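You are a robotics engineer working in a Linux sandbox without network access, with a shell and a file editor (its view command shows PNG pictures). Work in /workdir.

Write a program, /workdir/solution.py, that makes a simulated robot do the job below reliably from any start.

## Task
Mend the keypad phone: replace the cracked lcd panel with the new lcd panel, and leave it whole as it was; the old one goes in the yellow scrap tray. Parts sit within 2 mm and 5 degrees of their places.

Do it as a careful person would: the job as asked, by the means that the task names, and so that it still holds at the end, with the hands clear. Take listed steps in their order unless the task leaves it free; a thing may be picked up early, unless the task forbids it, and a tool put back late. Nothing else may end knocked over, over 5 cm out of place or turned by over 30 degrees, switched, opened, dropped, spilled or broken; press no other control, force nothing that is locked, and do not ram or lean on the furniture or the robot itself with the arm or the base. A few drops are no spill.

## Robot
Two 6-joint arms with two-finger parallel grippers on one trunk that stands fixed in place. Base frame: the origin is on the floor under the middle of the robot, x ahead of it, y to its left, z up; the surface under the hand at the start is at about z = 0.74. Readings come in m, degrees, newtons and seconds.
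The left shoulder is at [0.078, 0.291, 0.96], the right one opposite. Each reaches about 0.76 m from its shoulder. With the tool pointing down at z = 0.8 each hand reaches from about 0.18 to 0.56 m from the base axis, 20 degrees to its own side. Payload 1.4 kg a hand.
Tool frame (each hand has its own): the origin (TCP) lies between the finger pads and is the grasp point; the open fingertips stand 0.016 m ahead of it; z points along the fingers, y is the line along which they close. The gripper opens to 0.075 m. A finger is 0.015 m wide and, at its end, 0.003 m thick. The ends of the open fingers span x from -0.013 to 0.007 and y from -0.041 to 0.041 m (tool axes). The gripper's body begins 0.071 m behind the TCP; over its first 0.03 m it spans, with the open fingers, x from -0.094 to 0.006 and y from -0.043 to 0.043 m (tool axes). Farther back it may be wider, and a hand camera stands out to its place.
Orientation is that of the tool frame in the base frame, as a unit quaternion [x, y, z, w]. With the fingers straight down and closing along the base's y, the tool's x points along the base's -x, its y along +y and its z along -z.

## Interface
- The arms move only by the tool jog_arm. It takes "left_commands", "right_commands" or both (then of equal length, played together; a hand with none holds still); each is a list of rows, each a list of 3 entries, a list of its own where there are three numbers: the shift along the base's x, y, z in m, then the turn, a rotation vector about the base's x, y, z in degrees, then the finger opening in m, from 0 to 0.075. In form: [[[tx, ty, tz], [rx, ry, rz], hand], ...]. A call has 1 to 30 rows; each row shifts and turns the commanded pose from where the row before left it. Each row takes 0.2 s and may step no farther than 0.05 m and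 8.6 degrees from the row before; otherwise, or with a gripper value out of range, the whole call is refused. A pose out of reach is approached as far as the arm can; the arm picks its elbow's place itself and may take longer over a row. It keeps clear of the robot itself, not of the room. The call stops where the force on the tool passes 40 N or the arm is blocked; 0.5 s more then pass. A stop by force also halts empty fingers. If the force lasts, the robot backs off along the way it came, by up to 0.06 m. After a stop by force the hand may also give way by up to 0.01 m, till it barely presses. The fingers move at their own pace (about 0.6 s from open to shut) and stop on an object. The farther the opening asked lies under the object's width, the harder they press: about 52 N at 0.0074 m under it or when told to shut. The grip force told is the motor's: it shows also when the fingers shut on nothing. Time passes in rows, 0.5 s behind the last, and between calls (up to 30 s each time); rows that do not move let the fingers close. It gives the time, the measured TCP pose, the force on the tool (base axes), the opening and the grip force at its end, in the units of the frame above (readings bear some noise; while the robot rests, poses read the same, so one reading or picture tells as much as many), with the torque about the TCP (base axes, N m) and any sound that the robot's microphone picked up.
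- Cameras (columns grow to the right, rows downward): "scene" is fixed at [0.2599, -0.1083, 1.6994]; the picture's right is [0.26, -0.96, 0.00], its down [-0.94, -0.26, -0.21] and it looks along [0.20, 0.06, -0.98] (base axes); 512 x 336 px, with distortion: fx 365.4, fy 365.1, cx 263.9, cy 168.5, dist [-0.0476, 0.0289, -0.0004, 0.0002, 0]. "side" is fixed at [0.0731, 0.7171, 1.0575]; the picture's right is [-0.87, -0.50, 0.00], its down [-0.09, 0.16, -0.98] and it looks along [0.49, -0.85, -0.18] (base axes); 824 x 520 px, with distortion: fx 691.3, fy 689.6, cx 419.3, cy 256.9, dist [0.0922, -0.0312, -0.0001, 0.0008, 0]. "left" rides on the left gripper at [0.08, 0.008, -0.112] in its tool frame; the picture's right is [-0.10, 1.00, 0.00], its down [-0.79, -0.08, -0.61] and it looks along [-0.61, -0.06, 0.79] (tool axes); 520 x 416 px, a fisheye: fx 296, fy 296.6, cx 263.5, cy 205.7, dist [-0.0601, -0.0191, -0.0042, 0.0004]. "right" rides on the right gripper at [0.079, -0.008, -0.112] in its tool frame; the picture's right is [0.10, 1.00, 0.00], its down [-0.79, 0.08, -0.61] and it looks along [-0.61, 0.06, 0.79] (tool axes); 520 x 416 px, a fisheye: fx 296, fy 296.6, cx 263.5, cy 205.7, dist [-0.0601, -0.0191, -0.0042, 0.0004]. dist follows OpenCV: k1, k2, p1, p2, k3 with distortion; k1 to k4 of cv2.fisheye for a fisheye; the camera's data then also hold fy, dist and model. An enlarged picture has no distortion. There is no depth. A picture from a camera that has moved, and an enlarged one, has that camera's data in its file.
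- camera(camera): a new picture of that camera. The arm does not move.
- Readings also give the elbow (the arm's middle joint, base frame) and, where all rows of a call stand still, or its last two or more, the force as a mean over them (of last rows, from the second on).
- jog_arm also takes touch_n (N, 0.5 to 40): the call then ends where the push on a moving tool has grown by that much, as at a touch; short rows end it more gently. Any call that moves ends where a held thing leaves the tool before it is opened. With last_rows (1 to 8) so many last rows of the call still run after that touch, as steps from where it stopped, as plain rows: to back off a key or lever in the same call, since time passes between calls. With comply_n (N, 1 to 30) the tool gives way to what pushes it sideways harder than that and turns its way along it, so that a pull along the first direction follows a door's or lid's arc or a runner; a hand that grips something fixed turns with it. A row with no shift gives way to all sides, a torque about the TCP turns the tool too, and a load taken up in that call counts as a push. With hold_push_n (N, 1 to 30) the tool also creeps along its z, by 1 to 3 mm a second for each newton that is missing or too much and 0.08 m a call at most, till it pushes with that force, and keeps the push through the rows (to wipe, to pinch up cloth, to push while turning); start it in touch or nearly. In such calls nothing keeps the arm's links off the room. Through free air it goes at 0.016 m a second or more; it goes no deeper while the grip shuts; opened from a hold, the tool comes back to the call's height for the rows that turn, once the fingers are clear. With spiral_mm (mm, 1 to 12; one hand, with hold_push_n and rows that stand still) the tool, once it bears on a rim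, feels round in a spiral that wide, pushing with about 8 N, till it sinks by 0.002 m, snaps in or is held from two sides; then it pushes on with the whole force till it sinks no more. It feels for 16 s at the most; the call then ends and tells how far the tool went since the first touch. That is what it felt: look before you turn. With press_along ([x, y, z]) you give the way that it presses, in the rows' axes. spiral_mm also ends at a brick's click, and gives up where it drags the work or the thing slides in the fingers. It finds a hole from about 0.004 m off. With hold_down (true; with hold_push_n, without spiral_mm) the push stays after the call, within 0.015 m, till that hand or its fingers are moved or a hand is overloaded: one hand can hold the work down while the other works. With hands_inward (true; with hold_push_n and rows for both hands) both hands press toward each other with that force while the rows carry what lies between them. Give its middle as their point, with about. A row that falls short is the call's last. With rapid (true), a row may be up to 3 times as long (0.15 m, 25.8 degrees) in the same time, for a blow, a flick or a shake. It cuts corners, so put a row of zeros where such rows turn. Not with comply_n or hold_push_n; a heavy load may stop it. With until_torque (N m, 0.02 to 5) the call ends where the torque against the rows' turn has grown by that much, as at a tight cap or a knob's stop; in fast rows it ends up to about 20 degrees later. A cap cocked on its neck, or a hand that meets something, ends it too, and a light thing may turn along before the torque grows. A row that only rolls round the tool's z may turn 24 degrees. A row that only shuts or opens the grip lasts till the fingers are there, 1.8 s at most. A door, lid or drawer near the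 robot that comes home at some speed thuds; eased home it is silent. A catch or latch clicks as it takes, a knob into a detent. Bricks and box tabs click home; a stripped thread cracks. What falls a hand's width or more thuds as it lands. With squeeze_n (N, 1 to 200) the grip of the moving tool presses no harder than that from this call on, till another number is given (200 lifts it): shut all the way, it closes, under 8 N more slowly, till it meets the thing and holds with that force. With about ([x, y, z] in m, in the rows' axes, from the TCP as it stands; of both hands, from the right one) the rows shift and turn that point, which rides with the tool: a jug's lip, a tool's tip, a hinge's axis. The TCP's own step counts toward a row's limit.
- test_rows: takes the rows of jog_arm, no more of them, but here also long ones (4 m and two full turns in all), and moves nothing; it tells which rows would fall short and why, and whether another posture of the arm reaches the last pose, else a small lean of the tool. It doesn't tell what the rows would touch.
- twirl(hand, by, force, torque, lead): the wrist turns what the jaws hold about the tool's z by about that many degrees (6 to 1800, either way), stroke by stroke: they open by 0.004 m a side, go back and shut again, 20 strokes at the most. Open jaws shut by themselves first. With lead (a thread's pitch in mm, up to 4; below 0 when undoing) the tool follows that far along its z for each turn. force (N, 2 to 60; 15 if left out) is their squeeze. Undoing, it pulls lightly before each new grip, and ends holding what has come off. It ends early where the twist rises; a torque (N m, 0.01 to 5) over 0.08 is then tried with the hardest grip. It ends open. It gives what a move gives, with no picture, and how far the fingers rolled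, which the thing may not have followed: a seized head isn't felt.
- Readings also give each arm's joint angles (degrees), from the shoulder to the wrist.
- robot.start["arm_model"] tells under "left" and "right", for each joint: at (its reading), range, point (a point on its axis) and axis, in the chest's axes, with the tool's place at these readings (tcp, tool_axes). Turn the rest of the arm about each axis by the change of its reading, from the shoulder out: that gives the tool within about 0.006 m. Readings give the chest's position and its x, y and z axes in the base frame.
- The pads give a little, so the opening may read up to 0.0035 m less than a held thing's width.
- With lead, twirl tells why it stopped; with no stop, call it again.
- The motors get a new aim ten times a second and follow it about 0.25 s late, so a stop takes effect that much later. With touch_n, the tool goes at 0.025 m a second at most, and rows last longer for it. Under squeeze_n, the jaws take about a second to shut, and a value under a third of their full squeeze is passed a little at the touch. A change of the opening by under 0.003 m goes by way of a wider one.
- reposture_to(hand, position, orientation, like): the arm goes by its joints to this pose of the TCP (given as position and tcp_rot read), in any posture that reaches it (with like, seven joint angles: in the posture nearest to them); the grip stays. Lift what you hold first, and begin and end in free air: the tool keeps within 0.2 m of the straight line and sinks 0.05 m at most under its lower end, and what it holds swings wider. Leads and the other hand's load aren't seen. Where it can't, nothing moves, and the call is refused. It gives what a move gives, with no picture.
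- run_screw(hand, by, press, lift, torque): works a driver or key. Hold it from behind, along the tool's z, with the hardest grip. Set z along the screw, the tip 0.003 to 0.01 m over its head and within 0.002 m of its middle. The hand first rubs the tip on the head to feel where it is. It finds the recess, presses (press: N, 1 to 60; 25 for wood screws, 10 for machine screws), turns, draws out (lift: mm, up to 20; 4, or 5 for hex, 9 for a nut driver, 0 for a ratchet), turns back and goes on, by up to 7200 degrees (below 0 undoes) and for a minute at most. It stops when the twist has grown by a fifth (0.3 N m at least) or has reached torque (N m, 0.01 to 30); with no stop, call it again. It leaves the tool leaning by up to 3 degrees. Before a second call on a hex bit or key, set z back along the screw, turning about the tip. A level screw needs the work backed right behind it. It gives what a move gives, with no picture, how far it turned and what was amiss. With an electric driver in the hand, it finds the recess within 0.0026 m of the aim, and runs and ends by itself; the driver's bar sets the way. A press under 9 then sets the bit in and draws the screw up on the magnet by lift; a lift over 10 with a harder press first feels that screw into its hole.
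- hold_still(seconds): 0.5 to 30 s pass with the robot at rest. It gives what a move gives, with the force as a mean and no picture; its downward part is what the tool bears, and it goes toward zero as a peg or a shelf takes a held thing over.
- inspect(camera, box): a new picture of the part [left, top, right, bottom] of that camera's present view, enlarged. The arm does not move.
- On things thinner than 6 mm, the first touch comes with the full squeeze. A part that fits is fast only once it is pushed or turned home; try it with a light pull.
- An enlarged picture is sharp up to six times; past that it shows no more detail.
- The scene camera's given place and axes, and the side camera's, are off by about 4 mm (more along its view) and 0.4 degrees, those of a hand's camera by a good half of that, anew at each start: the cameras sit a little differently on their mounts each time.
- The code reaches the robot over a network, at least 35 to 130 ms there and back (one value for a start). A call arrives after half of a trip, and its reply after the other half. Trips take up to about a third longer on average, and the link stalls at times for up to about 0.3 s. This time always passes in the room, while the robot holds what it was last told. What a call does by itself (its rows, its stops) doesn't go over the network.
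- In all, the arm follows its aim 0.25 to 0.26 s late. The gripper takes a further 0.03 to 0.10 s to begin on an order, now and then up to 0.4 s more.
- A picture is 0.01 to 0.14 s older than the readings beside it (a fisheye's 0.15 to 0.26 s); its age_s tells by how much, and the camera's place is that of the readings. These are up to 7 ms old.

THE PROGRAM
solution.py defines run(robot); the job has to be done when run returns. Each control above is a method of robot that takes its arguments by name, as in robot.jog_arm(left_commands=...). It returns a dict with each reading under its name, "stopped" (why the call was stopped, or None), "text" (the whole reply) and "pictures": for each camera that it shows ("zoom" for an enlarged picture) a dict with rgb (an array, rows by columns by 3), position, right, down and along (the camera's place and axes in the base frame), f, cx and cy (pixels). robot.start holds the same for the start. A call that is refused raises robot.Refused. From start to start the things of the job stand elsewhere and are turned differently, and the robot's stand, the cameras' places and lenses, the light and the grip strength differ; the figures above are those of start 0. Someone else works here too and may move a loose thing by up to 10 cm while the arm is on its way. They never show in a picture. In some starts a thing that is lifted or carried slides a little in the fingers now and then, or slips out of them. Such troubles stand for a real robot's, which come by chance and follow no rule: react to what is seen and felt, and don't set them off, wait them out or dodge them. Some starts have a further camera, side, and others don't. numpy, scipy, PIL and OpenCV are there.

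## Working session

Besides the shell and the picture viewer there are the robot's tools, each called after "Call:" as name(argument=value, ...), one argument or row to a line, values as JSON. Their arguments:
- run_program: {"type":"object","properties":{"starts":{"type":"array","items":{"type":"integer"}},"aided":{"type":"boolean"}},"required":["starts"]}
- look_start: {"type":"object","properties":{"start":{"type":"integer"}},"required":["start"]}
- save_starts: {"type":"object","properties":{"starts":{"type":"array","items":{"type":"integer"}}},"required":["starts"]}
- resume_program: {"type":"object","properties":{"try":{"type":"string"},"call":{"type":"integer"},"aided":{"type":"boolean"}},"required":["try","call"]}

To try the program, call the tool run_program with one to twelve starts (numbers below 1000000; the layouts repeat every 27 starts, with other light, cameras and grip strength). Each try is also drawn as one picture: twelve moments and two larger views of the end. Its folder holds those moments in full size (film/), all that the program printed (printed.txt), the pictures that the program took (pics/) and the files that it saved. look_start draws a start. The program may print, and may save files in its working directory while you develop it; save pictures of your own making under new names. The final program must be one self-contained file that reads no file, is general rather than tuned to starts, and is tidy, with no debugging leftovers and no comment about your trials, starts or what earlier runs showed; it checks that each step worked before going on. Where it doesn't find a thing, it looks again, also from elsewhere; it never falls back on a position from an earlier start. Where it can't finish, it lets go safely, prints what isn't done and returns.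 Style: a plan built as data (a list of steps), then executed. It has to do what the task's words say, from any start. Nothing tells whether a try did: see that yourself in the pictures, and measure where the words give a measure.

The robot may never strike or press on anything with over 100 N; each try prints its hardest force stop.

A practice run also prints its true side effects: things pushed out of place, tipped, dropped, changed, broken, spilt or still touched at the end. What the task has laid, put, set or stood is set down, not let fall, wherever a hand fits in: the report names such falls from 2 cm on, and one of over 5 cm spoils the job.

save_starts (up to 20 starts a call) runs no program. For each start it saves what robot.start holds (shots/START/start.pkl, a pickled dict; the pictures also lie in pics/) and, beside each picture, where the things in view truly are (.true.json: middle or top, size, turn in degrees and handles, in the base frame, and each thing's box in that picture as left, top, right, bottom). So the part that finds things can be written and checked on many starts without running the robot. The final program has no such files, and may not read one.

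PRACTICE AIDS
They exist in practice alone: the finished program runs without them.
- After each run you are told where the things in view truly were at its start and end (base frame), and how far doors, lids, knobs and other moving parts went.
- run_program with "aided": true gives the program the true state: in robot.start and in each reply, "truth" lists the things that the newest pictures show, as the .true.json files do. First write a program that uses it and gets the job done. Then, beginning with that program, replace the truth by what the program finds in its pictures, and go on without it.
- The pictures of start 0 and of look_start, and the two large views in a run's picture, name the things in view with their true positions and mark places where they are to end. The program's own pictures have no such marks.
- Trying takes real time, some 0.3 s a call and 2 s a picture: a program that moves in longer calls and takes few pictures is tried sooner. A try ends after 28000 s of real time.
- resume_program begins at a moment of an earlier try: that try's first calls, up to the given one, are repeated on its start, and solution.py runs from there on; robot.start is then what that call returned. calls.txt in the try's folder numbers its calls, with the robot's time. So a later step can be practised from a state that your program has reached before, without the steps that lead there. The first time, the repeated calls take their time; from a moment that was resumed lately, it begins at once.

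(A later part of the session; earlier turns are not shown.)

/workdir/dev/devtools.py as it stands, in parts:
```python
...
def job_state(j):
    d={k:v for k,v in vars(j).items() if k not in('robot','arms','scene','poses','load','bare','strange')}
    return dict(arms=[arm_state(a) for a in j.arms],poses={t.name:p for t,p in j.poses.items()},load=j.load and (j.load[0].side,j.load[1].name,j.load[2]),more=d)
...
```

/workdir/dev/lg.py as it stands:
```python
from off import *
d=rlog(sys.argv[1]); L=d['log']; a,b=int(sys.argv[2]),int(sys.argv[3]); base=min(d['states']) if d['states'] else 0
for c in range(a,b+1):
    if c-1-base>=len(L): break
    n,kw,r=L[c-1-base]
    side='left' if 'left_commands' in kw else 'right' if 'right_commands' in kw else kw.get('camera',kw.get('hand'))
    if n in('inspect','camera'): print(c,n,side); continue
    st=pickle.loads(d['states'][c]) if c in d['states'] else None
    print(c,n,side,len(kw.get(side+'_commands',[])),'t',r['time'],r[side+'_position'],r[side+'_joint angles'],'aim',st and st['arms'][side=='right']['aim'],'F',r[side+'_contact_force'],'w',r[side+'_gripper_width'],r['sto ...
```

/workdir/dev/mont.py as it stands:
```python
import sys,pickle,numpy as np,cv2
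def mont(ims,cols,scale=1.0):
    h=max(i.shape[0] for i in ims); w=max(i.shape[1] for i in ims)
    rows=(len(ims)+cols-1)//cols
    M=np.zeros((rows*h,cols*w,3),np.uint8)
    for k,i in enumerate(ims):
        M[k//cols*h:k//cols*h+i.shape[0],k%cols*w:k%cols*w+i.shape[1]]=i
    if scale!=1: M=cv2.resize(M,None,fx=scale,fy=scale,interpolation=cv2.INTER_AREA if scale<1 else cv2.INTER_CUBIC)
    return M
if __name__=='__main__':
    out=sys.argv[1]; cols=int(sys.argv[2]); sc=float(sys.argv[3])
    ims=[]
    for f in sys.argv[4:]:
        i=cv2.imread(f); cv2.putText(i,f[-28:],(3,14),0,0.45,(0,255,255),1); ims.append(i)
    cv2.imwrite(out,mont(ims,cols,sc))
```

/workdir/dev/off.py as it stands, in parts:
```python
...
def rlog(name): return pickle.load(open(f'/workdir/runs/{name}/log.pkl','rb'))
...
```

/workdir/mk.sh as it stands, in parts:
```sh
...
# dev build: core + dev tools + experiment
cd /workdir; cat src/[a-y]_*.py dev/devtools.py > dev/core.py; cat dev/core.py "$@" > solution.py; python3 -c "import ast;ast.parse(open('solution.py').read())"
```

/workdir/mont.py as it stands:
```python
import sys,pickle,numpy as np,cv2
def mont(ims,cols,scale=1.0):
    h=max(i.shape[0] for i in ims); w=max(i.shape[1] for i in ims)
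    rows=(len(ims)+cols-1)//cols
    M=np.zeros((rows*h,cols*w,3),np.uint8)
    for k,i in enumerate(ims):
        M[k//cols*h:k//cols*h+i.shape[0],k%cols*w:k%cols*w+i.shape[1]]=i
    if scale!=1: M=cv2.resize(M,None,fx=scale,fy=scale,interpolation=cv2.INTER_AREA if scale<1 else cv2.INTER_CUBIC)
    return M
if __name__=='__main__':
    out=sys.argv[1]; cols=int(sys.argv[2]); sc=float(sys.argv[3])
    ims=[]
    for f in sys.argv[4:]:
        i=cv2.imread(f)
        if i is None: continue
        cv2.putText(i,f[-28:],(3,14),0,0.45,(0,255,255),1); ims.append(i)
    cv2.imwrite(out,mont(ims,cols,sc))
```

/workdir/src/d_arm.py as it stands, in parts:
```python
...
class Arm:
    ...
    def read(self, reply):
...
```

Call:
run_program(
  starts=[0,1,2,3,4,6,7,8],
)

```text
start 0: the program crashed; ended at 433 s after 310 calls; force stops 0; side effects: kp front is still touched; kp rear is still touched; picture: runs/030_start0/film.png
truly, at the start (base frame, m): new lcd panel middle [0.549, -0.059, 0.742], turned -57.0 degrees; front housing middle [0.53, 0.092, 0.768], turned -90.0 degrees; rear housing middle [0.53, 0.092, 0.772], turned -90.0 degrees; red back cover middle [0.53, 0.092, 0.777], turned -90.0 degrees; scrap tray top [0.396, 0.026, 0.744], turned 2.0 degrees; yellow scrap tray middle [0.396, 0.026, 0.752], turned 2.0 degrees; purple cell middle [0.455, -0.233, 0.772], turned 98.0 degrees; purple cell middle [0.505, -0.233, 0.772], turned -90.0 degrees; purple cell middle [0.455, -0.283, 0.772], turned 145.0 degrees; purple cell middle [0.505, -0.283, 0.772], turned -43.0 degrees; purple cell middle [0.455, -0.333, 0.772], turned -168.0 degrees; purple cell middle [0.505, -0.333, 0.772], turned 4.0 degrees; purple cell middle [0.455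, -0.383, 0.772], turned -121.0 degrees; purple cell middle [0.505, -0.383, 0.772], turned 51.0 degrees; blue control board middle [0.59, -0.308, 0.755], turned -92.0 degrees
truly, at the end (base frame, m): new lcd panel middle [0.53, 0.068, 0.767], turned -90.0 degrees; green main board middle [0.53, 0.092, 0.771], turned -90.0 degrees; white flat battery middle [0.53, 0.112, 0.775], turned -90.0 degrees; front housing middle [0.53, 0.092, 0.768], turned -90.0 degrees; rear housing middle [0.53, 0.092, 0.772], turned -90.0 degrees; red back cover middle [0.365, 0.255, 0.743], turned 172.0 degrees; cracked lcd panel middle [0.383, 0.028, 0.746], turned 140.0 degrees; scrap tray top [0.393, 0.023, 0.744], turned 2.0 degrees; yellow scrap tray middle [0.393, 0.023, 0.752], turned 2.0 degrees; leaflet middle [0.769, -0.001, 0.873], turned -79.0 degrees; purple cell middle [0.505, -0.233, 0.772], turned -90.0 degrees; purple cell middle [0.455, -0.233, 0.772], turned 98.0 degrees; purple cell middle [0.455, -0.383, 0.772], turned -121.0 degrees; purple cell middle [0.455, -0.333, 0.772], turned -168.0 degrees; purple cell middle [0.505, -0.283, 0.772], turned -43.0 degrees; purple cell middle [0.455, -0.283, 0.772], turned 145.0 degrees
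fit the new panel: the new panel does not go into its seat
Traceback (most recent call last):
  File "solution.py", line 1328, in run
    try: main(rec)
         ~~~~^^^^^
  File "solution.py", line 1331, in main
    job=robot.job=Job(robot); steps(job)
                              ~~~~~^^^^^
  File "solution.py", line 1322, in steps
    if not carry_out(job,*step): print('not done:',step[0]); trace('GAVE UP'); return
           ~~~~~~~~~^^^^^^^^^^^
  File "solution.py", line 1273, in carry_out
    action(job, *things)
    ~~~~~~^^^^^^^^^^^^^^
  File "solution.py", line 1235, in snap_on
    self.fit(part)
    ~~~~~~~~^^^^^^
  File "solution.py", line 1228, in fit
    self.let_go(6 if part is NEW_PANEL else 14)
    ~~~~~~~~~~~^^^^^^^^^^^^^^^^^^^^^^^^^^^^^^^^
  File "solution.py", line 1097, in let_go
    arm.grip(arm.width + spare, 2)
    ~~~~~~~~^^^^^^^^^^^^^^^^^^^^^^
  File "solution.py", line 538, in grip
    self.play([self.aim] * rows, **options)
    ~~~~~~~~~^^^^^^^^^^^^^^^^^^^^^^^^^^^^^^
  File "solution.py", line 525, in play
    self.read(self.robot.jog_arm(**{self.side + "_commands": rows[first:first + 30]}, rapid=True, **options))
              ~~~~~~~~~~~~~~~~~~^^^^^^^^^^^^^^^^^^^^^^^^^^^^^^^^^^^^^^^^^^^^^^^^^^^^^^^^^^^^^^^^^^^^^^^^^^^^
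  File "solution.py", line 1300, in f
    s.keep()
    ~~~~~~^^
  File "solution.py", line 1297, in keep
    if s.job: s.states[s.n]=_pk.dumps(job_state(s.job))
                            ~~~~~~~~~^^^^^^^^^^^^^^^^^^
_pickle.PicklingError: Can't pickle <class '<run_path>.Part'>: import of module '<run_path>' failed

During handling of the above exception, another exception occurred:

Traceback (most recent call last):
  File "solution.py", line 1329, in run
    finally: save_all(rec)
             ~~~~~~~~^^^^^
  File "solution.py", line 1310, in save_all
    rec.keep(); _pk.dump(dict(start=rec.start,log=rec.log,snaps=SNAPS,states=rec.states,room=(rec.job.bare,rec.job.strange) if rec.job else None),open('log.pkl','wb'))
    ~~~~~~~~^^
  File "solution.py", line 1297, in keep
    if s.job: s.states[s.n]=_pk.dumps(job_state(s.job))
                            ~~~~~~~~~^^^^^^^^^^^^^^^^^^
_pickle.PicklingError: Can't pickle <class '<run_path>.Part'>: import of module '<run_path>' failed

start 1: the program ran to its end; ended at 236 s after 145 calls; force stops 0; side effects: none; picture: runs/030_start1/film.png
truly, at the start (base frame, m): new lcd panel middle [0.468, -0.131, 0.75], turned -103.0 degrees; front housing middle [0.53, 0.042, 0.768], turned -90.0 degrees; rear housing middle [0.53, 0.042, 0.772], turned -90.0 degrees; red back cover middle [0.53, 0.042, 0.777], turned -90.0 degrees; scrap tray top [0.592, -0.108, 0.744], turned 59.0 degrees; purple cell middle [0.455, -0.283, 0.772], turned 98.0 degrees; purple cell middle [0.455, -0.333, 0.772], turned 145.0 degrees; purple cell middle [0.505, -0.283, 0.772], turned -90.0 degrees; purple cell middle [0.455, -0.383, 0.772], turned -168.0 degrees; purple cell middle [0.505, -0.333, 0.772], turned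 -43.0 degrees; purple cell middle [0.505, -0.383, 0.772], turned 4.0 degrees; purple cell middle [0.455, -0.433, 0.772], turned -121.0 degrees; yellow scrap tray middle [0.592, -0.108, 0.752], turned 59.0 degrees; purple cell middle [0.505, -0.433, 0.772], turned 51.0 degrees; blue control board middle [0.59, -0.358, 0.755], turned -92.0 degrees
truly, at the end (base frame, m): new lcd panel middle [0.468, -0.131, 0.75], turned -103.0 degrees; green main board middle [0.353, 0.179, 0.741], turned 172.0 degrees; tiny loudspeaker middle [0.315, 0.183, 0.743], turned 173.0 degrees; camera module middle [0.334, 0.181, 0.744], turned 173.0 degrees; white flat battery middle [0.379, 0.324, 0.749], turned 173.0 degrees; front housing middle [0.53, 0.042, 0.768], turned -90.0 degrees; rear housing middle [0.36, 0.327, 0.745], turned 173.0 degrees; red back cover middle [0.357, 0.252, 0.743], turned 173.0 degrees; cracked lcd panel middle [0.343, 0.001, 0.742], turned 180.0 degrees; scrap tray top [0.592, -0.108, 0.744], turned 59.0 degrees; yellow scrap tray middle [0.592, -0.108, 0.752], turned 59.0 degrees; purple cell middle [0.455, -0.283, 0.772], turned 98.0 degrees; purple cell middle [0.505, -0.283, 0.772], turned -90.0 degrees; purple cell middle [0.455, -0.333, 0.772], turned 145.0 degrees; purple cell middle [0.505, -0.333, 0.772], turned -43.0 degrees; purple cell middle [0.455, -0.383, 0.772], turned -168.0 degrees
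put the cracked panel in the scrap tray: the cracked panel is not where it was
put the cracked panel in the scrap tray: the cracked panel is not where it was
put the cracked panel in the scrap tray: the cracked panel is not where it was
put the cracked panel in the scrap tray: the cracked panel is not where it was
put the cracked panel in the scrap tray: the cracked panel is not where it was
not done: put the cracked panel in the scrap tray

start 2: the program crashed; ended at 359 s after 250 calls; force stops 0; side effects: kp front is still touched; kp rear is still touched; picture: runs/030_start2/film.png
truly, at the start (base frame, m): new lcd panel middle [0.456, -0.069, 0.742], turned -82.0 degrees; front housing middle [0.53, 0.142, 0.768], turned -90.0 degrees; rear housing middle [0.53, 0.142, 0.772], turned -90.0 degrees; red back cover middle [0.53, 0.142, 0.777], turned -90.0 degrees; scrap tray top [0.584, -0.059, 0.744], turned -77.0 degrees; purple cell middle [0.455, -0.183, 0.772], turned 98.0 degrees; purple cell middle [0.455, -0.233, 0.772], turned 145.0 degrees; purple cell middle [0.505, -0.183, 0.772], turned -90.0 degrees; purple cell middle [0.455, -0.283, 0.772], turned -168.0 degrees; purple cell middle [0.505, -0.233, 0.772], turned -43.0 degrees; purple cell middle [0.505, -0.283, 0.772], turned 4.0 degrees; purple cell middle [0.455, -0.333, 0.772], turned -121.0 degrees; yellow scrap tray middle [0.584, -0.059, 0.752], turned -77.0 degrees; purple cell middle [0.505, -0.333, 0.772], turned 51.0 degrees; blue control board middle [0.59, -0.258, 0.755], turned -92.0 degrees
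truly, at the end (base frame, m): new lcd panel middle [0.53, 0.118, 0.767], turned -90.0 degrees; green main board middle [0.53, 0.142, 0.771], turned -90.0 degrees; white flat battery middle [0.53, 0.162, 0.775], turned -90.0 degrees; front housing middle [0.53, 0.142, 0.768], turned -90.0 degrees; rear housing middle [0.53, 0.142, 0.772], turned -90.0 degrees; red back cover middle [0.358, 0.264, 0.743], turned 173.0 degrees; cracked lcd panel middle [0.583, -0.055, 0.746], turned 145.0 degrees; scrap tray top [0.584, -0.059, 0.744], turned -77.0 degrees; yellow scrap tray middle [0.584, -0.059, 0.752], turned -77.0 degrees; leaflet middle [0.797, 0.138, 0.873], turned -95.0 degrees; purple cell middle [0.505, -0.183, 0.772], turned -90.0 degrees; purple cell middle [0.455, -0.183, 0.772], turned 98.0 degrees; purple cell middle [0.455, -0.333, 0.772], turned -121.0 degrees; purple cell middle [0.505, -0.233, 0.772], turned -43.0 degrees; purple cell middle [0.455, -0.233, 0.772], turned 145.0 degrees; purple cell middle [0.455, -0.283, 0.772], turned -168.0 degrees
take out the board: the fingers missed the board
Traceback (most recent call last):
  File "solution.py", line 1328, in run
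    try: main(rec)
         ~~~~^^^^^
  File "solution.py", line 1331, in main
    job=robot.job=Job(robot); steps(job)
                              ~~~~~^^^^^
  File "solution.py", line 1322, in steps
    if not carry_out(job,*step): print('not done:',step[0]); trace('GAVE UP'); return
           ~~~~~~~~~^^^^^^^^^^^
  File "solution.py", line 1273, in carry_out
    action(job, *things)
    ~~~~~~^^^^^^^^^^^^^^
  File "solution.py", line 1235, in snap_on
    self.fit(part)
    ~~~~~~~~^^^^^^
  File "solution.py", line 1228, in fit
    self.let_go(6 if part is NEW_PANEL else 14)
    ~~~~~~~~~~~^^^^^^^^^^^^^^^^^^^^^^^^^^^^^^^^
  File "solution.py", line 1097, in let_go
    arm.grip(arm.width + spare, 2)
    ~~~~~~~~^^^^^^^^^^^^^^^^^^^^^^
  File "solution.py", line 538, in grip
    self.play([self.aim] * rows, **options)
    ~~~~~~~~~^^^^^^^^^^^^^^^^^^^^^^^^^^^^^^
  File "solution.py", line 525, in play
    self.read(self.robot.jog_arm(**{self.side + "_commands": rows[first:first + 30]}, rapid=True, **options))
              ~~~~~~~~~~~~~~~~~~^^^^^^^^^^^^^^^^^^^^^^^^^^^^^^^^^^^^^^^^^^^^^^^^^^^^^^^^^^^^^^^^^^^^^^^^^^^^
  File "solution.py", line 1300, in f
    s.keep()
    ~~~~~~^^
  File "solution.py", line 1297, in keep
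    if s.job: s.states[s.n]=_pk.dumps(job_state(s.job))
                            ~~~~~~~~~^^^^^^^^^^^^^^^^^^
_pickle.PicklingError: Can't pickle <class '<run_path>.Part'>: import of module '<run_path>' failed

During handling of the above exception, another exception occurred:

Traceback (most recent call last):
  File "solution.py", line 1329, in run
    finally: save_all(rec)
             ~~~~~~~~^^^^^
  File "solution.py", line 1310, in save_all
    rec.keep(); _pk.dump(dict(start=rec.start,log=rec.log,snaps=SNAPS,states=rec.states,room=(rec.job.bare,rec.job.strange) if rec.job else None),open('log.pkl','wb'))
    ~~~~~~~~^^
  File "solution.py", line 1297, in keep
    if s.job: s.states[s.n]=_pk.dumps(job_state(s.job))
                            ~~~~~~~~~^^^^^^^^^^^^^^^^^^
_pickle.PicklingError: Can't pickle <class '<run_path>.Part'>: import of module '<run_path>' failed

start 3: the program crashed; ended at 380 s after 255 calls; force stops 0; side effects: kp rear is still touched; picture: runs/030_start3/film.png
truly, at the start (base frame, m): new lcd panel middle [0.536, -0.062, 0.742], turned -72.0 degrees; front housing middle [0.53, 0.092, 0.768], turned -90.0 degrees; rear housing middle [0.53, 0.092, 0.772], turned -90.0 degrees; red back cover middle [0.53, 0.092, 0.777], turned -90.0 degrees; scrap tray top [0.661, -0.038, 0.744], turned -92.0 degrees; purple cell middle [0.455, -0.233, 0.772], turned 98.0 degrees; purple cell middle [0.455, -0.283, 0.772], turned 145.0 degrees; purple cell middle [0.505, -0.233, 0.772], turned -90.0 degrees; purple cell middle [0.505, -0.283, 0.772], turned -43.0 degrees; purple cell middle [0.455, -0.333, 0.772], turned -168.0 degrees; purple cell middle [0.505, -0.333, 0.772], turned 4.0 degrees; purple cell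 middle [0.455, -0.383, 0.772], turned -121.0 degrees
truly, at the end (base frame, m): new lcd panel middle [0.53, 0.068, 0.767], turned -90.0 degrees; green main board middle [0.53, 0.092, 0.771], turned -90.0 degrees; white flat battery middle [0.53, 0.112, 0.775], turned -90.0 degrees; front housing middle [0.53, 0.092, 0.768], turned -90.0 degrees; rear housing middle [0.53, 0.092, 0.772], turned -90.0 degrees; red back cover middle [0.417, 0.158, 0.743], turned 173.0 degrees; cracked lcd panel middle [0.661, -0.04, 0.746], turned -157.0 degrees; scrap tray top [0.661, -0.038, 0.744], turned -92.0 degrees; yellow scrap tray middle [0.661, -0.038, 0.752], turned -92.0 degrees; leaflet middle [0.845, 0.002, 0.873], turned -89.0 degrees; purple cell middle [0.505, -0.233, 0.772], turned -90.0 degrees; purple cell middle [0.455, -0.233, 0.772], turned 98.0 degrees; purple cell middle [0.455, -0.383, 0.772], turned -121.0 degrees; purple cell middle [0.455, -0.333, 0.772], turned -168.0 degrees; purple cell middle [0.455, -0.283, 0.772], turned 145.0 degrees; purple cell middle [0.505, -0.383, 0.772], turned 51.0 degrees
fit the new panel: the new panel lies badly for that grip
Traceback (most recent call last):
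  File "solution.py", line 1328, in run
    try: main(rec)
         ~~~~^^^^^
  File "solution.py", line 1331, in main
    job=robot.job=Job(robot); steps(job)
                              ~~~~~^^^^^
  File "solution.py", line 1322, in steps
    if not carry_out(job,*step): print('not done:',step[0]); trace('GAVE UP'); return
           ~~~~~~~~~^^^^^^^^^^^
  File "solution.py", line 1273, in carry_out
    action(job, *things)
    ~~~~~~^^^^^^^^^^^^^^
  File "solution.py", line 1235, in snap_on
    self.fit(part)
    ~~~~~~~~^^^^^^
  File "solution.py", line 1228, in fit
    self.let_go(6 if part is NEW_PANEL else 14)
    ~~~~~~~~~~~^^^^^^^^^^^^^^^^^^^^^^^^^^^^^^^^
  File "solution.py", line 1097, in let_go
    arm.grip(arm.width + spare, 2)
    ~~~~~~~~^^^^^^^^^^^^^^^^^^^^^^
  File "solution.py", line 538, in grip
    self.play([self.aim] * rows, **options)
    ~~~~~~~~~^^^^^^^^^^^^^^^^^^^^^^^^^^^^^^
  File "solution.py", line 525, in play
    self.read(self.robot.jog_arm(**{self.side + "_commands": rows[first:first + 30]}, rapid=True, **options))
              ~~~~~~~~~~~~~~~~~~^^^^^^^^^^^^^^^^^^^^^^^^^^^^^^^^^^^^^^^^^^^^^^^^^^^^^^^^^^^^^^^^^^^^^^^^^^^^
  File "solution.py", line 1300, in f
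    s.keep()
    ~~~~~~^^
  File "solution.py", line 1297, in keep
    if s.job: s.states[s.n]=_pk.dumps(job_state(s.job))
                            ~~~~~~~~~^^^^^^^^^^^^^^^^^^
_pickle.PicklingError: Can't pickle <class '<run_path>.Part'>: import of module '<run_path>' failed

During handling of the above exception, another exception occurred:

Traceback (most recent call last):
  File "solution.py", line 1329, in run
    finally: save_all(rec)
             ~~~~~~~~^^^^^
  File "solution.py", line 1310, in save_all
    rec.keep(); _pk.dump(dict(start=rec.start,log=rec.log,snaps=SNAPS,states=rec.states,room=(rec.job.bare,rec.job.strange) if rec.job else None),open('log.pkl','wb'))
    ~~~~~~~~^^
  File "solution.py", line 1297, in keep
    if s.job: s.states[s.n]=_pk.dumps(job_state(s.job))
                            ~~~~~~~~~^^^^^^^^^^^^^^^^^^
_pickle.PicklingError: Can't pickle <class '<run_path>.Part'>: import of module '<run_path>' failed

start 4: the program crashed; ended at 401 s after 289 calls; force stops 0; side effects: kp rear is still touched; picture: runs/030_start4/film.png
truly, at the start (base frame, m): new lcd panel middle [0.48, -0.13, 0.742], turned -124.0 degrees; front housing middle [0.53, 0.092, 0.768], turned -90.0 degrees; rear housing middle [0.53, 0.092, 0.772], turned -90.0 degrees; red back cover middle [0.53, 0.092, 0.777], turned -90.0 degrees; scrap tray top [0.606, -0.06, 0.744], turned -74.0 degrees; purple cell middle [0.455, -0.233, 0.772], turned 98.0 degrees; purple cell middle [0.455, -0.283, 0.772], turned 145.0 degrees; purple cell middle [0.505, -0.233, 0.772], turned -90.0 degrees; purple cell middle [0.505, -0.283, 0.772], turned -43.0 degrees; purple cell middle [0.455, -0.333, 0.772], turned -168.0 degrees; purple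 cell middle [0.505, -0.333, 0.772], turned 4.0 degrees; purple cell middle [0.455, -0.383, 0.772], turned -121.0 degrees; purple cell middle [0.505, -0.383, 0.772], turned 51.0 degrees; yellow scrap tray middle [0.606, -0.06, 0.752], turned -74.0 degrees; blue control board middle [0.59, -0.308, 0.755], turned -92.0 degrees
truly, at the end (base frame, m): new lcd panel middle [0.53, 0.068, 0.767], turned -90.0 degrees; green main board middle [0.53, 0.092, 0.771], turned -90.0 degrees; white flat battery middle [0.53, 0.112, 0.775], turned -90.0 degrees; front housing middle [0.53, 0.092, 0.768], turned -90.0 degrees; rear housing middle [0.53, 0.092, 0.772], turned -90.0 degrees; red back cover middle [0.35, 0.253, 0.743], turned 172.0 degrees; cracked lcd panel middle [0.606, -0.055, 0.746], turned 146.0 degrees; scrap tray top [0.606, -0.06, 0.744], turned -74.0 degrees; yellow scrap tray middle [0.606, -0.06, 0.752], turned -74.0 degrees; leaflet middle [0.806, 0.015, 0.873], turned -92.0 degrees; purple cell middle [0.505, -0.233, 0.772], turned -90.0 degrees; purple cell middle [0.455, -0.383, 0.772], turned -121.0 degrees; purple cell middle [0.455, -0.233, 0.772], turned 98.0 degrees; purple cell middle [0.455, -0.333, 0.772], turned -168.0 degrees; purple cell middle [0.455, -0.283, 0.772], turned 145.0 degrees; purple cell middle [0.505, -0.383, 0.772], turned 51.0 degrees
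fit the new panel: the new panel is not where it was
Traceback (most recent call last):
  File "solution.py", line 1328, in run
    try: main(rec)
         ~~~~^^^^^
  File "solution.py", line 1331, in main
    job=robot.job=Job(robot); steps(job)
                              ~~~~~^^^^^
  File "solution.py", line 1322, in steps
    if not carry_out(job,*step): print('not done:',step[0]); trace('GAVE UP'); return
           ~~~~~~~~~^^^^^^^^^^^
  File "solution.py", line 1273, in carry_out
    action(job, *things)
    ~~~~~~^^^^^^^^^^^^^^
  File "solution.py", line 1235, in snap_on
    self.fit(part)
    ~~~~~~~~^^^^^^
  File "solution.py", line 1228, in fit
    self.let_go(6 if part is NEW_PANEL else 14)
    ~~~~~~~~~~~^^^^^^^^^^^^^^^^^^^^^^^^^^^^^^^^
  File "solution.py", line 1097, in let_go
    arm.grip(arm.width + spare, 2)
    ~~~~~~~~^^^^^^^^^^^^^^^^^^^^^^
  File "solution.py", line 538, in grip
    self.play([self.aim] * rows, **options)
    ~~~~~~~~~^^^^^^^^^^^^^^^^^^^^^^^^^^^^^^
  File "solution.py", line 525, in play
    self.read(self.robot.jog_arm(**{self.side + "_commands": rows[first:first + 30]}, rapid=True, **options))
              ~~~~~~~~~~~~~~~~~~^^^^^^^^^^^^^^^^^^^^^^^^^^^^^^^^^^^^^^^^^^^^^^^^^^^^^^^^^^^^^^^^^^^^^^^^^^^^
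  File "solution.py", line 1300, in f
    s.keep()
    ~~~~~~^^
  File "solution.py", line 1297, in keep
    if s.job: s.states[s.n]=_pk.dumps(job_state(s.job))
                            ~~~~~~~~~^^^^^^^^^^^^^^^^^^
_pickle.PicklingError: Can't pickle <class '<run_path>.Part'>: import of module '<run_path>' failed

During handling of the above exception, another exception occurred:

Traceback (most recent call last):
  File "solution.py", line 1329, in run
    finally: save_all(rec)
             ~~~~~~~~^^^^^
  File "solution.py", line 1310, in save_all
    rec.keep(); _pk.dump(dict(start=rec.start,log=rec.log,snaps=SNAPS,states=rec.states,room=(rec.job.bare,rec.job.strange) if rec.job else None),open('log.pkl','wb'))
    ~~~~~~~~^^
  File "solution.py", line 1297, in keep
    if s.job: s.states[s.n]=_pk.dumps(job_state(s.job))
                            ~~~~~~~~~^^^^^^^^^^^^^^^^^^
_pickle.PicklingError: Can't pickle <class '<run_path>.Part'>: import of module '<run_path>' failed

start 6: the program ran to its end; ended at 464 s after 322 calls; force stops 1, the hardest at 40 N; side effects: none; picture: runs/030_start6/film.png
truly, at the start (base frame, m): new lcd panel middle [0.605, -0.087, 0.742], turned -107.0 degrees; front housing middle [0.53, 0.142, 0.768], turned -90.0 degrees; rear housing middle [0.53, 0.142, 0.772], turned -90.0 degrees; red back cover middle [0.53, 0.142, 0.777], turned -90.0 degrees; scrap tray top [0.641, 0.025, 0.744], turned -21.0 degrees; purple cell middle [0.455, -0.183, 0.772], turned 98.0 degrees; purple cell middle [0.455, -0.233, 0.772], turned 145.0 degrees; purple cell middle [0.505, -0.183, 0.772], turned -90.0 degrees; purple cell middle [0.455, -0.283, 0.772], turned -168.0 degrees; purple cell middle [0.505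, -0.233, 0.772], turned -43.0 degrees; purple cell middle [0.505, -0.283, 0.772], turned 4.0 degrees; purple cell middle [0.455, -0.333, 0.772], turned -121.0 degrees; purple cell middle [0.505, -0.333, 0.772], turned 51.0 degrees; blue control board middle [0.59, -0.258, 0.755], turned -92.0 degrees; yellow scrap tray middle [0.641, 0.025, 0.752], turned -21.0 degrees; grey top plate middle [0.68, -0.258, 0.752], turned -88.0 degrees
truly, at the end (base frame, m): new lcd panel middle [0.53, 0.118, 0.767], turned -90.0 degrees; green main board middle [0.473, 0.136, 0.757], turned -102.0 degrees; tiny loudspeaker middle [0.464, 0.099, 0.756], turned -102.0 degrees; camera module middle [0.509, 0.106, 0.751], turned 19.0 degrees; white flat battery middle [0.435, 0.186, 0.748], turned -80.0 degrees; front housing middle [0.53, 0.142, 0.768], turned -90.0 degrees; rear housing middle [0.465, 0.172, 0.75], turned -80.0 degrees; red back cover middle [0.36, 0.26, 0.743], turned 172.0 degrees; cracked lcd panel middle [0.631, 0.027, 0.746], turned 154.0 degrees; scrap tray top [0.641, 0.025, 0.744], turned -21.0 degrees; yellow scrap tray middle [0.641, 0.025, 0.752], turned -21.0 degrees; purple cell middle [0.455, -0.183, 0.772], turned 98.0 degrees; purple cell middle [0.505, -0.183, 0.772], turned -90.0 degrees; purple cell middle [0.455, -0.333, 0.772], turned -121.0 degrees; purple cell middle [0.455, -0.283, 0.772], turned -168.0 degrees; leaflet middle [0.837, 0.066, 0.873], turned -91.0 degrees
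take off the rear housing: the left arm was stopped: stopped in row 11 (left hand): the held thing left the tool; the commanded pose is now the measured one
take out the board: the fingers missed the board
take out the board: the left arm was stopped: stopped in row 2 (left hand): the force on the tool passed its limit at 40 N (the readings are from after the stop); the commanded pose is now the measured one
fit the new panel: the right arm was stopped: row 1 (row 1: the arm would meet the robot's body; short by 0.023 m and 3.0 degrees)
fit the new panel: the new panel is not where it was
put the board back: the left arm was stopped: stopped in row 14 (left hand): the held thing left the tool; the commanded pose is now the measured one
put the board back: the board is not where it was
put the board back: the board is not where it was
put the board back: the board is not where it was
put the board back: the board is not where it was
not done: put the board back

start 7: the program ran to its end; ended at 252 s after 156 calls; force stops 5, the hardest at 40 N; side effects: none; picture: runs/030_start7/film.png
truly, at the start (base frame, m): new lcd panel middle [0.449, -0.165, 0.742], turned -117.0 degrees; front housing middle [0.53, 0.042, 0.768], turned -90.0 degrees; rear housing middle [0.53, 0.042, 0.772], turned -90.0 degrees; red back cover middle [0.53, 0.042, 0.777], turned -90.0 degrees; scrap tray top [0.575, -0.15, 0.744], turned -133.0 degrees; purple cell middle [0.455, -0.283, 0.772], turned 98.0 degrees; purple cell middle [0.455, -0.333, 0.772], turned 145.0 degrees; purple cell middle [0.505, -0.283, 0.772], turned -90.0 degrees; purple cell middle [0.505, -0.333, 0.772], turned -43.0 degrees; purple cell middle [0.455, -0.383, 0.772], turned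 -168.0 degrees; yellow scrap tray middle [0.575, -0.15, 0.752], turned -133.0 degrees; purple cell middle [0.505, -0.383, 0.772], turned 4.0 degrees; purple cell middle [0.455, -0.433, 0.772], turned -121.0 degrees; purple cell middle [0.505, -0.433, 0.772], turned 51.0 degrees; blue control board middle [0.59, -0.358, 0.755], turned -92.0 degrees
truly, at the end (base frame, m): new lcd panel middle [0.449, -0.165, 0.742], turned -117.0 degrees; green main board middle [0.342, -0.08, 0.741], turned -134.0 degrees; tiny loudspeaker middle [0.316, -0.107, 0.743], turned -134.0 degrees; white flat battery middle [0.375, 0.051, 0.749], turned 172.0 degrees; front housing middle [0.53, 0.042, 0.768], turned -90.0 degrees; rear housing middle [0.355, 0.054, 0.745], turned 172.0 degrees; red back cover middle [0.358, 0.135, 0.743], turned 173.0 degrees; cracked lcd panel middle [0.554, -0.153, 0.746], turned -167.0 degrees; scrap tray top [0.561, -0.151, 0.744], turned -136.0 degrees; yellow scrap tray middle [0.561, -0.151, 0.752], turned -136.0 degrees; purple cell middle [0.505, -0.283, 0.772], turned -90.0 degrees; purple cell middle [0.455, -0.283, 0.772], turned 98.0 degrees; purple cell middle [0.505, -0.333, 0.772], turned -43.0 degrees; purple cell middle [0.455, -0.333, 0.772], turned 145.0 degrees; blue control board middle [0.59, -0.358, 0.755], turned -92.0 degrees; purple cell middle [0.505, -0.383, 0.772], turned 4.0 degrees
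put the cracked panel in the scrap tray: the right arm was stopped: stopped in row 5 (right hand): the force on the tool passed its limit at 40 N (the readings are from after the stop); the commanded pose is now the measured one
put the cracked panel in the scrap tray: the right arm was stopped: stopped in row 9 (right hand): the force on the tool passed its limit at 40 N (the readings are from after the stop); the commanded pose is now the measured one
put the cracked panel in the scrap tray: the right arm was stopped: stopped in row 7 (right hand): the force on the tool passed its limit at 40 N (the readings are from after the stop); the commanded pose is now the measured one
put the cracked panel in the scrap tray: the right arm was stopped: stopped in row 7 (right hand): the force on the tool passed its limit at 40 N (the readings are from after the stop); the commanded pose is now the measured one
put the cracked panel in the scrap tray: the right arm was stopped: stopped in row 6 (right hand): the force on the tool passed its limit at 40 N (the readings are from after the stop); the commanded pose is now the measured one
not done: put the cracked panel in the scrap tray

start 8: the program ran to its end; ended at 560 s after 403 calls; force stops 2, the hardest at 57 N; side effects: kp rear is still touched; picture: runs/030_start8/film.png
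truly, at the start (base frame, m): new lcd panel middle [0.422, -0.123, 0.742], turned -74.0 degrees; front housing middle [0.53, 0.042, 0.768], turned -90.0 degrees; rear housing middle [0.53, 0.042, 0.772], turned -90.0 degrees; red back cover middle [0.53, 0.042, 0.777], turned -90.0 degrees; scrap tray top [0.602, -0.131, 0.744], turned -60.0 degrees; purple cell middle [0.455, -0.283, 0.772], turned 98.0 degrees; purple cell middle [0.455, -0.333, 0.772], turned 145.0 degrees; purple cell middle [0.505, -0.283, 0.772], turned -90.0 degrees; purple cell middle [0.505, -0.333, 0.772], turned -43.0 degrees; purple cell middle [0.455, -0.383, 0.772], turned -168.0 degrees; yellow scrap tray middle [0.602, -0.131, 0.752], turned -60.0 degrees; purple cell middle [0.505, -0.383, 0.772], turned 4.0 degrees; purple cell middle [0.455, -0.433, 0.772], turned -121.0 degrees; purple cell middle [0.505, -0.433, 0.772], turned 51.0 degrees; blue control board middle [0.59, -0.358, 0.755], turned -92.0 degrees
truly, at the end (base frame, m): new lcd panel middle [0.53, 0.018, 0.767], turned -90.0 degrees; green main board middle [0.53, 0.043, 0.771], turned -90.0 degrees; tiny loudspeaker middle [0.53, 0.004, 0.772], turned -90.0 degrees; camera module middle [0.53, 0.023, 0.773], turned -90.0 degrees; white flat battery middle [0.345, 0.112, 0.764], turned -109.0 degrees; front housing middle [0.53, 0.042, 0.768], turned -90.0 degrees; rear housing middle [0.337, 0.094, 0.764], turned -109.0 degrees; red back cover middle [0.393, 0.175, 0.747], turned 173.0 degrees; cracked lcd panel middle [0.595, -0.131, 0.746], turned -161.0 degrees; scrap tray top [0.602, -0.131, 0.744], turned -60.0 degrees; purple cell middle [0.455, -0.433, 0.772], turned -121.0 degrees; purple cell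 middle [0.455, -0.383, 0.772], turned -168.0 degrees; yellow scrap tray middle [0.602, -0.131, 0.752], turned -60.0 degrees; purple cell middle [0.455, -0.333, 0.772], turned 145.0 degrees; purple cell middle [0.505, -0.433, 0.772], turned 51.0 degrees; purple cell middle [0.455, -0.283, 0.772], turned 98.0 degrees
find the phone, the scrap tray and the new panel: the left hand's camera does not make out the holder
take off the cover: the left arm was stopped: stopped in row 2 (left hand): the force on the tool passed its limit at 40 N (the readings are from after the stop); the commanded pose is now the measured one
fit the new panel: the new panel is not where it was
snap the rear housing on: the rear housing is not where it was
snap the rear housing on: the rear housing is not where it was
snap the rear housing on: the left arm was stopped: stopped in row 14 (left hand): the held thing left the tool; the commanded pose is now the measured one
it found no way there; nothing moved
snap the rear housing on: the left arm was stopped: stopped in row 12 (left hand): the force on the tool passed its limit at 57 N (the readings are from after the stop); the commanded pose is now the measured one
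it found no way there; nothing moved
snap the rear housing on: the left arm was stopped: row 1 (row 1: joint 4 at its end (1 is at the shoulder); short by 0.026 m and 7.0 degrees)
not done: snap the rear housing on
```

```bash
cd /workdir/dev && python3 - <<'E'
s=open('devtools.py').read()
s=s.replace("'load','bare','strange')}","'load','bare','strange','fast')}")
open('devtools.py','w').write(s)
E
cd ..; grep -a -v "   land\|lined" runs/030_start6/trace.txt | sed -n '1,75p' | cut -c1-215
```

```text
===== find the phone, the scrap tray and the new panel n 0
fingers left 0.97 [ 4.70 -0.87 -1.11  0.10 -0.05 -0.09] [0.06 0.04 0.12 0.06 0.08 0.08]
fingers right 0.97 [-1.64 -1.03  0.26  0.16 -0.05 -0.10] [0.06 0.03 0.12 0.06 0.08 0.08]
search phone 0.93 [530.00 142.00 740.00] 0.0
  holder 0.85 [531.69 142.08 739.94] 0.08
search scrap tray 0.95 [642.00  26.00 740.00] 67.5
search new panel 0.96 [608.00 -86.00 740.00] -15.0
  sync right 0.92 162 [ 1.36 -0.70 -3.24 -1.97  0.08  1.01]
  sync left 0.89 162 [ 0.59  0.79 -1.16 -0.99  1.16 -0.70]
===== take off the cover n 13
direct 1.5 left (270, 0)
PICK cover left (270, 0) n 13
  sync left 0.92 123 [ 2.29  0.63  1.90  0.32 -0.23  0.33]
  see cover 0.9 97 moved [ 0.15  0.04 -0.05 -0.01  0.13 -0.05] at [531.84 142.12 773.89] tilt 0.13 seat [ 0.15  0.04 -0.05 -0.01  0.13 -0.05]
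  sync left 0.97 125 [-0.58  0.13 -0.69  0.05  0.04 -0.04]
  see cover 0.91 97 moved [-0.00 -0.01 -0.19 -0.05  0.16  0.01] at [531.84 142.11 773.70] tilt 0.29 seat [ 0.15  0.03 -0.24 -0.05  0.29 -0.04]
  sync left 0.97 125 [-0.05 -0.50  0.07 -0.02 -0.03  0.06]
  see cover 0.9 96 moved [-0.05 -0.02  0.08 -0.01 -0.11  0.02] at [531.80 142.09 773.77] tilt 0.18 seat [ 0.11  0.01 -0.17 -0.06  0.17 -0.03]
  grip 47.6 n 27 [ 0.02  0.39  0.46  0.02  0.06 -0.21]
  [call 28] None pop
  load cover 0.9 82 w 47.6 moved [-0.01 -0.47  0.16 -0.03 -0.26  0.05] held [0.02 0.09 0.78 0.01 0.20 0.16]
SET DOWN cover [364.00 260.00 740.00] n 29
  load cover 0.87 79 w 47.6 moved [-0.08  0.03  0.08  0.02  0.06  0.03] held [0.04 0.16 0.69 0.08 0.18 0.13]
  see cover 0.87 94 moved [ 0.53  0.33 -0.31 -0.03 -0.38  0.15] at [363.43 259.80 739.69] tilt 0.39 seat 
===== take off the rear housing n 37
direct 1.5 left (270, 0)
PICK rear housing left (270, 0) n 37
  sync left 0.94 159 [ 0.41  0.85  0.10  0.01 -0.07  0.04]
  see rear housing 0.93 167 moved [ 0.05  0.31 -0.82  0.09  0.29 -0.02] at [531.74 142.39 766.12] tilt 0.31 seat [ 0.05  0.31 -0.82  0.09  0.29 -0.02]
  sync left 0.93 146 [-0.84 -1.04 -0.32  0.01  0.07 -0.11]
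  see rear housing 0.98 167 moved [ 0.01 -0.05  0.05 -0.03 -0.12 -0.03] at [531.75 142.35 766.17] tilt 0.19 seat [ 0.06  0.26 -0.77  0.06  0.18 -0.05]
  sync left 0.96 144 [ 0.61  0.30  0.41 -0.02 -0.08  0.04]
  see rear housing 0.97 166 moved [ 0.02  0.04 -0.05  0.03  0.08  0.02] at [531.77 142.38 766.12] tilt 0.28 seat [ 0.08  0.30 -0.82  0.09  0.26 -0.02]
  grip 47.1 n 49 [ 0.36 -0.28  0.37 -0.28 -0.41  0.36]
  [call 50] None pop
  load rear housing 0.94 144 w 47.1 moved [ 0.08  0.03  0.13 -0.12  0.03  0.01] held [-0.07  0.24  1.19  0.41  0.37 -0.37]
SET DOWN rear housing [364.00 342.00 740.00] n 51
  [call 52] stopped in row 11 (left hand): the held thing left the tool; the commanded pose is now the measured one None
TROUBLE take off the rear housing the left arm was stopped: stopped in row 11 (left hand): the held thing left the tool; the commanded pose is now the measured one n 53
search rear housing 0.79 [498.00 188.00 740.00] -7.5
===== take out the board n 59
direct 1.5 left (270, 0)
PICK board left (270, 0) n 59
  wide 0.79 143 0.78 142
  sync left 0.79 143 [-0.42 -0.98 -0.08  0.08  0.06 -0.10]
  see board 0.88 129 moved [ 0.25  0.28 -0.08  0.39  0.35 -0.08] at [531.94 142.37 768.36] tilt 0.52 seat [ 0.25  0.28 -0.08  0.39  0.35 -0.08]
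  sync left 0.81 125 [ 0.24  1.23  0.78 -0.17 -0.10  0.29]
  see board 0.76 111 moved [ -0.45  -0.26   5.43  -0.63 -18.24   0.09] at [531.50 142.11 773.80] tilt 17.9 seat [ -0.19   0.02   5.36  -0.23 -17.90   0.07]
  sync left 0.8 111 [-0.63  0.71 -0.53 -0.03  0.12 -0.12]
  see board 0.76 111 moved [ 0.33  0.20 -0.79  0.15  0.73  0.21] at [531.83 142.31 773.00] tilt 17.17 seat [  0.14   0.23   4.56  -0.05 -17.17   0.25]
  wide 0.71 70 0.76 90
  sync left 0.76 90 [ 0.47  1.26  0.56 -0.81  1.54 -0.04]
  see board 0.78 115 moved [ 0.74  0.45  0.36 -0.76  1.17 -0.02] at [532.57 142.76 773.36] tilt 16.01 seat [  0.88   0.68   4.92  -0.80 -15.99   0.34]
  wide 0.65 61 0.51 61
  sync left 0.65 61 [-0.71  0.13  1.82 -0.18 -0.08  0.09]
  see board 0.75 110 moved [ -1.86  -0.11   3.87   0.36 -12.54  -0.19] at [530.71 142.65 777.24] tilt 28.54 seat [ -0.98   0.56   8.79  -0.51 -28.54   0.01]
  grip 25.4 n 107 [  2.00   0.73   1.46   0.28 -14.02   0.56]
TROUBLE take out the board the fingers missed the board n 107
direct 1.5 left (270, 0)
PICK board left (270, 0) n 109
  wide 0.79 75 0.77 73
  sync left 0.79 75 [-2.60  1.06 -0.44  0.17 -0.42  0.01]
  see board 0.9 132 moved [-4.92 -0.92 -5.91  1.97 22.16 -3.34] at [525.79 141.72 771.33] tilt 6.38 seat [-5.90 -0.36  2.89  0.59 -6.35 -3.59]
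  sync left 0.87 124 [ 2.25 -2.00 -1.63  0.80 -0.69 -0.10]
  see board 0.94 138 moved [ 1.44 -0.29 -0.33  0.51 -1.09  1.36] at [527.23 141.44 770.99] tilt 7.52 seat [-4.46 -0.64  2.55  1.21 -7.42 -2.26]
  sync left 0.86 127 [-0.27 -0.17  0.10  0.13 -0.25 -0.09]
  see board 0.93 136 moved [-0.11 -0.08  0.02 -0.02 -0.04 -0.06] at [527.12 141.36 771.02] tilt 7.56 seat [-4.57 -0.72  2.58  1.18 -7.47 -2.31]
  grip 41.3 n 125 [ 1.01 -0.23  0.57 -0.07 -0.15  0.23]
  load board 0.84 109 w 41.3 moved [ 0.12 -0.20  0.26  0.20  1.42  0.16] held [-0.11  0.36 -1.80 -0.12 -1.28 -0.34]
SET DOWN board [352.00 182.00 740.00] n 127
  load board 0.78 101 w 41.3 moved [ 0.03  0.01 -0.11  0.12 -0.11 -0.03] held [-0.09  0.33 -1.69 -0.22 -1.41 -0.30]
  [call 130] stopped in row 2 (left hand): the force on the tool passed its limit at 40 N (the readings are from after the stop); the commanded pose is now the measured one None
TROUBLE take out the board the left arm was stopped: stopped in row 2 (left hand): the force on the tool passed its limit at 40 N (the readings are from after the stop); the commanded pose is now the measured one n 
SET DOWN board [366.00 180.00 740.00] n 133
  load board 0.81 105 w 41.3 moved [ 0.03 -0.02 -0.13 -0.04 -0.15  0.01] held [-0.11  0.30 -1.56 -0.38 -1.39 -0.31]
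```

View /workdir/runs/030_start6/film.png

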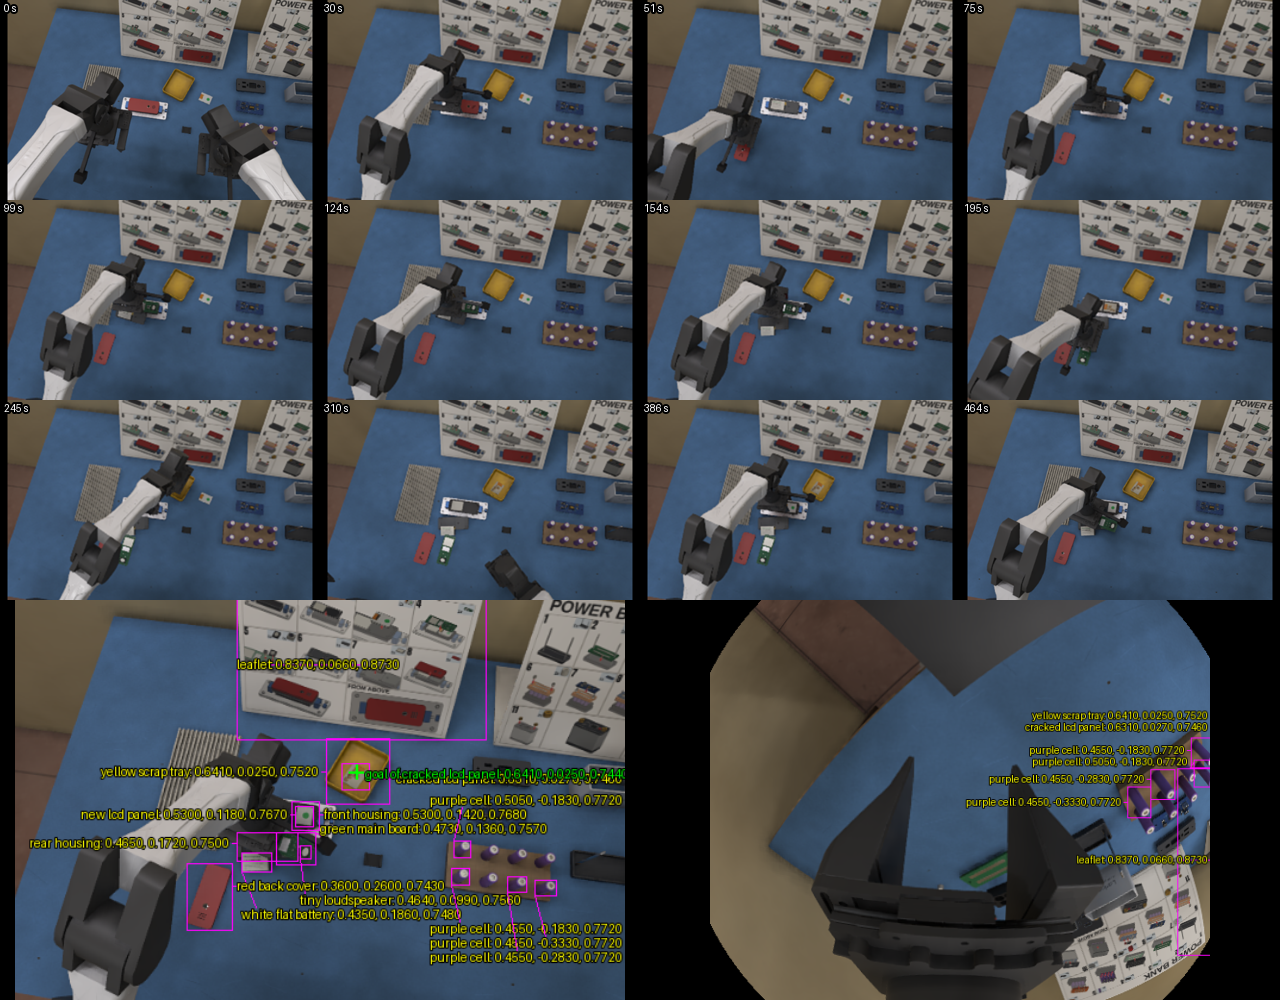

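```bash
cd /workdir/dev; python3 lg.py 030_start6 49 54 | cut -c1-330; grep -a -n "TROUBLE put the board back" ../runs/030_start6/trace.txt | head -1; grep -a -B8 -m1 "TROUBLE put the board back" ../runs/030_start6/trace.txt | cut -c1-200; python3 - <<'E'
from off import *
d=rlog('030_start6'); L=d['log']
for c in (52,):
    n,kw,r=L[c-1]; rows=kw['left_commands']; print(np.cumsum([x[0] for x in rows],0)*1000); print(r['text'])
E
```

```text
49 jog_arm left 1 t 75.0 [0.5303, 0.1406, 0.7833] [14.3, 58.1, 0.0, 62.9, 59.2, 91.5, 103.9] aim [ 14.26  57.81  62.40  59.08  91.50 104.01] F [-1.9, 0.5, -0.2] w 0.0471  []
50 jog_arm left 9 t 77.4 [0.53, 0.1403, 0.8013] [14.4, 57.2, 0.0, 60.5, 62.9, 91.6, 103.9] aim [ 14.26  56.27  60.79  62.39  91.47 103.90] F [2.1, -0.3, -0.7] w 0.0471  [('heard', 'pop')]
51 inspect left
52 jog_arm left 19 t 80.6 [0.4599, 0.2468, 0.8141] [4.0, 39.6, 0.0, 89.2, 47.1, 91.8, 44.1] aim [ 3.97 39.57 89.19 47.12 91.81 44.12] F [-3.0, -0.5, 0.4] w 0.0176 stopped in row 11 (left hand): the held thing left the tool; the commanded pose is now the measured one []
53 reposture_to left 0 t 81.4 [0.4599, 0.2462, 0.8138] [4.0, 39.7, 0.0, 89.1, 47.4, 91.8, 45.4] aim [ 3.97 39.57 89.19 47.12 91.81 44.12] F [1.5, 0.2, 0.3] w 0.0  []
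54 jog_arm left 1 t 82.2 [0.4597, 0.2464, 0.8138] [3.9, 39.6, 0.0, 89.1, 47.4, 91.8, 45.2] aim [ 3.97 39.57 89.19 47.12 91.81 44.12] F [1.9, -0.7, -0.5] w 0.0  []
177:TROUBLE put the board back the left arm was stopped: stopped in row 14 (left hand): the held thing left the tool; the commanded pose is now the measured one n 293
  see board 0.8 117 moved [ 1.14  0.30 -0.94 -0.74 -0.52  0.33] at [369.09 179.10 742.05] tilt 4.54 seat 
  lined [-1.45 -0.66 -0.39  0.07 -0.24  0.09] n 286
  see board 0.75 110 moved [-0.10 -0.33  0.19  0.07  0.14 -0.04] at [368.99 178.77 742.24] tilt 4.39 seat 
   land 5 5 sank 6.74 ahead [-0.18  2.44 -0.06  0.06 -0.02  0.01] lag 1.62 push 1.11 F [-0.80  0.90  5.20]
  grip 41.3 n 289 [ 2.42 -1.51  2.64 -0.24 -0.37 -0.07]
  load board 0.8 102 w 41.4 moved [-1.38  0.11  1.30  0.01  0.16  1.29] held [-0.10 -1.48 -1.39 -0.24  0.11 -1.24]
FIT board n 291
  [call 292] stopped in row 14 (left hand): the held thing left the tool; the commanded pose is now the measured one None
TROUBLE put the board back the left arm was stopped: stopped in row 14 (left hand): the held thing left the tool; the commanded pose is now the measured one n 293
[[   2.59   -1.09   11.83]
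 [   2.43   -1.05   16.41]
 [  -4.37   15.65   13.93]
 [ -14.26   30.59   13.26]
 [ -24.91   46.06   12.60]
 [ -36.19   61.95   11.94]
 [ -48.03   78.19   11.31]
 [ -60.31   94.65   10.70]
 [ -72.93  111.22   10.13]
 [ -85.78  127.77    9.60]
 [ -98.78  144.16    9.11]
 [-111.87  160.26    8.66]
 [-124.92  175.94    8.25]
 [-137.92  191.05    7.88]
 [-150.80  205.46    7.54]
 [-160.34  204.57  -23.51]
 [-161.02  204.51  -36.17]
 [-161.02  204.51  -36.17]
 [-154.18  202.84  -24.68]]
time: 80.6
left_position: [0.4599, 0.2468, 0.8141]
left_tcp_rot: [-0.344, 0.938, 0.0, 0.039]
left_contact_force: [-3.0, -0.5, 0.4]
left_moment: [0.06, 0.02, -0.05]
left_gripper_width: 0.0176
left_grip_force: 0.1
left_joint angles: [4.0, 39.6, 0.0, 89.2, 47.1, 91.8, 44.1]
left_elbow: [0.2488, 0.285, 1.1639]
right_position: [0.1798, -0.4428, 0.9337]
right_tcp_rot: [0.391, 0.92, -0.001, 0.015]
right_contact_force: [0.1, 0.4, 0.6]
right_moment: [-0.04, 0.0, -0.01]
right_gripper_width: 0.0749
right_grip_force: 0.0
right_joint angles: [-49.8, -9.7, 0.0, 123.8, 64.3, 89.3, -3.7]
right_elbow: [0.0445, -0.2824, 1.2191]
left joints allow a turn about the tool's z of: [170.0, -70.0]
chest position: [0.0, 0.0001, 0.96]
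chest axes: [[1.0, 0.0, 0.0], [0.0, 1.0, 0.0], [0.0, 0.0, 1.0]]
stopped in row 11 (left hand): the held thing left the tool; the commanded pose is now the measured one
```

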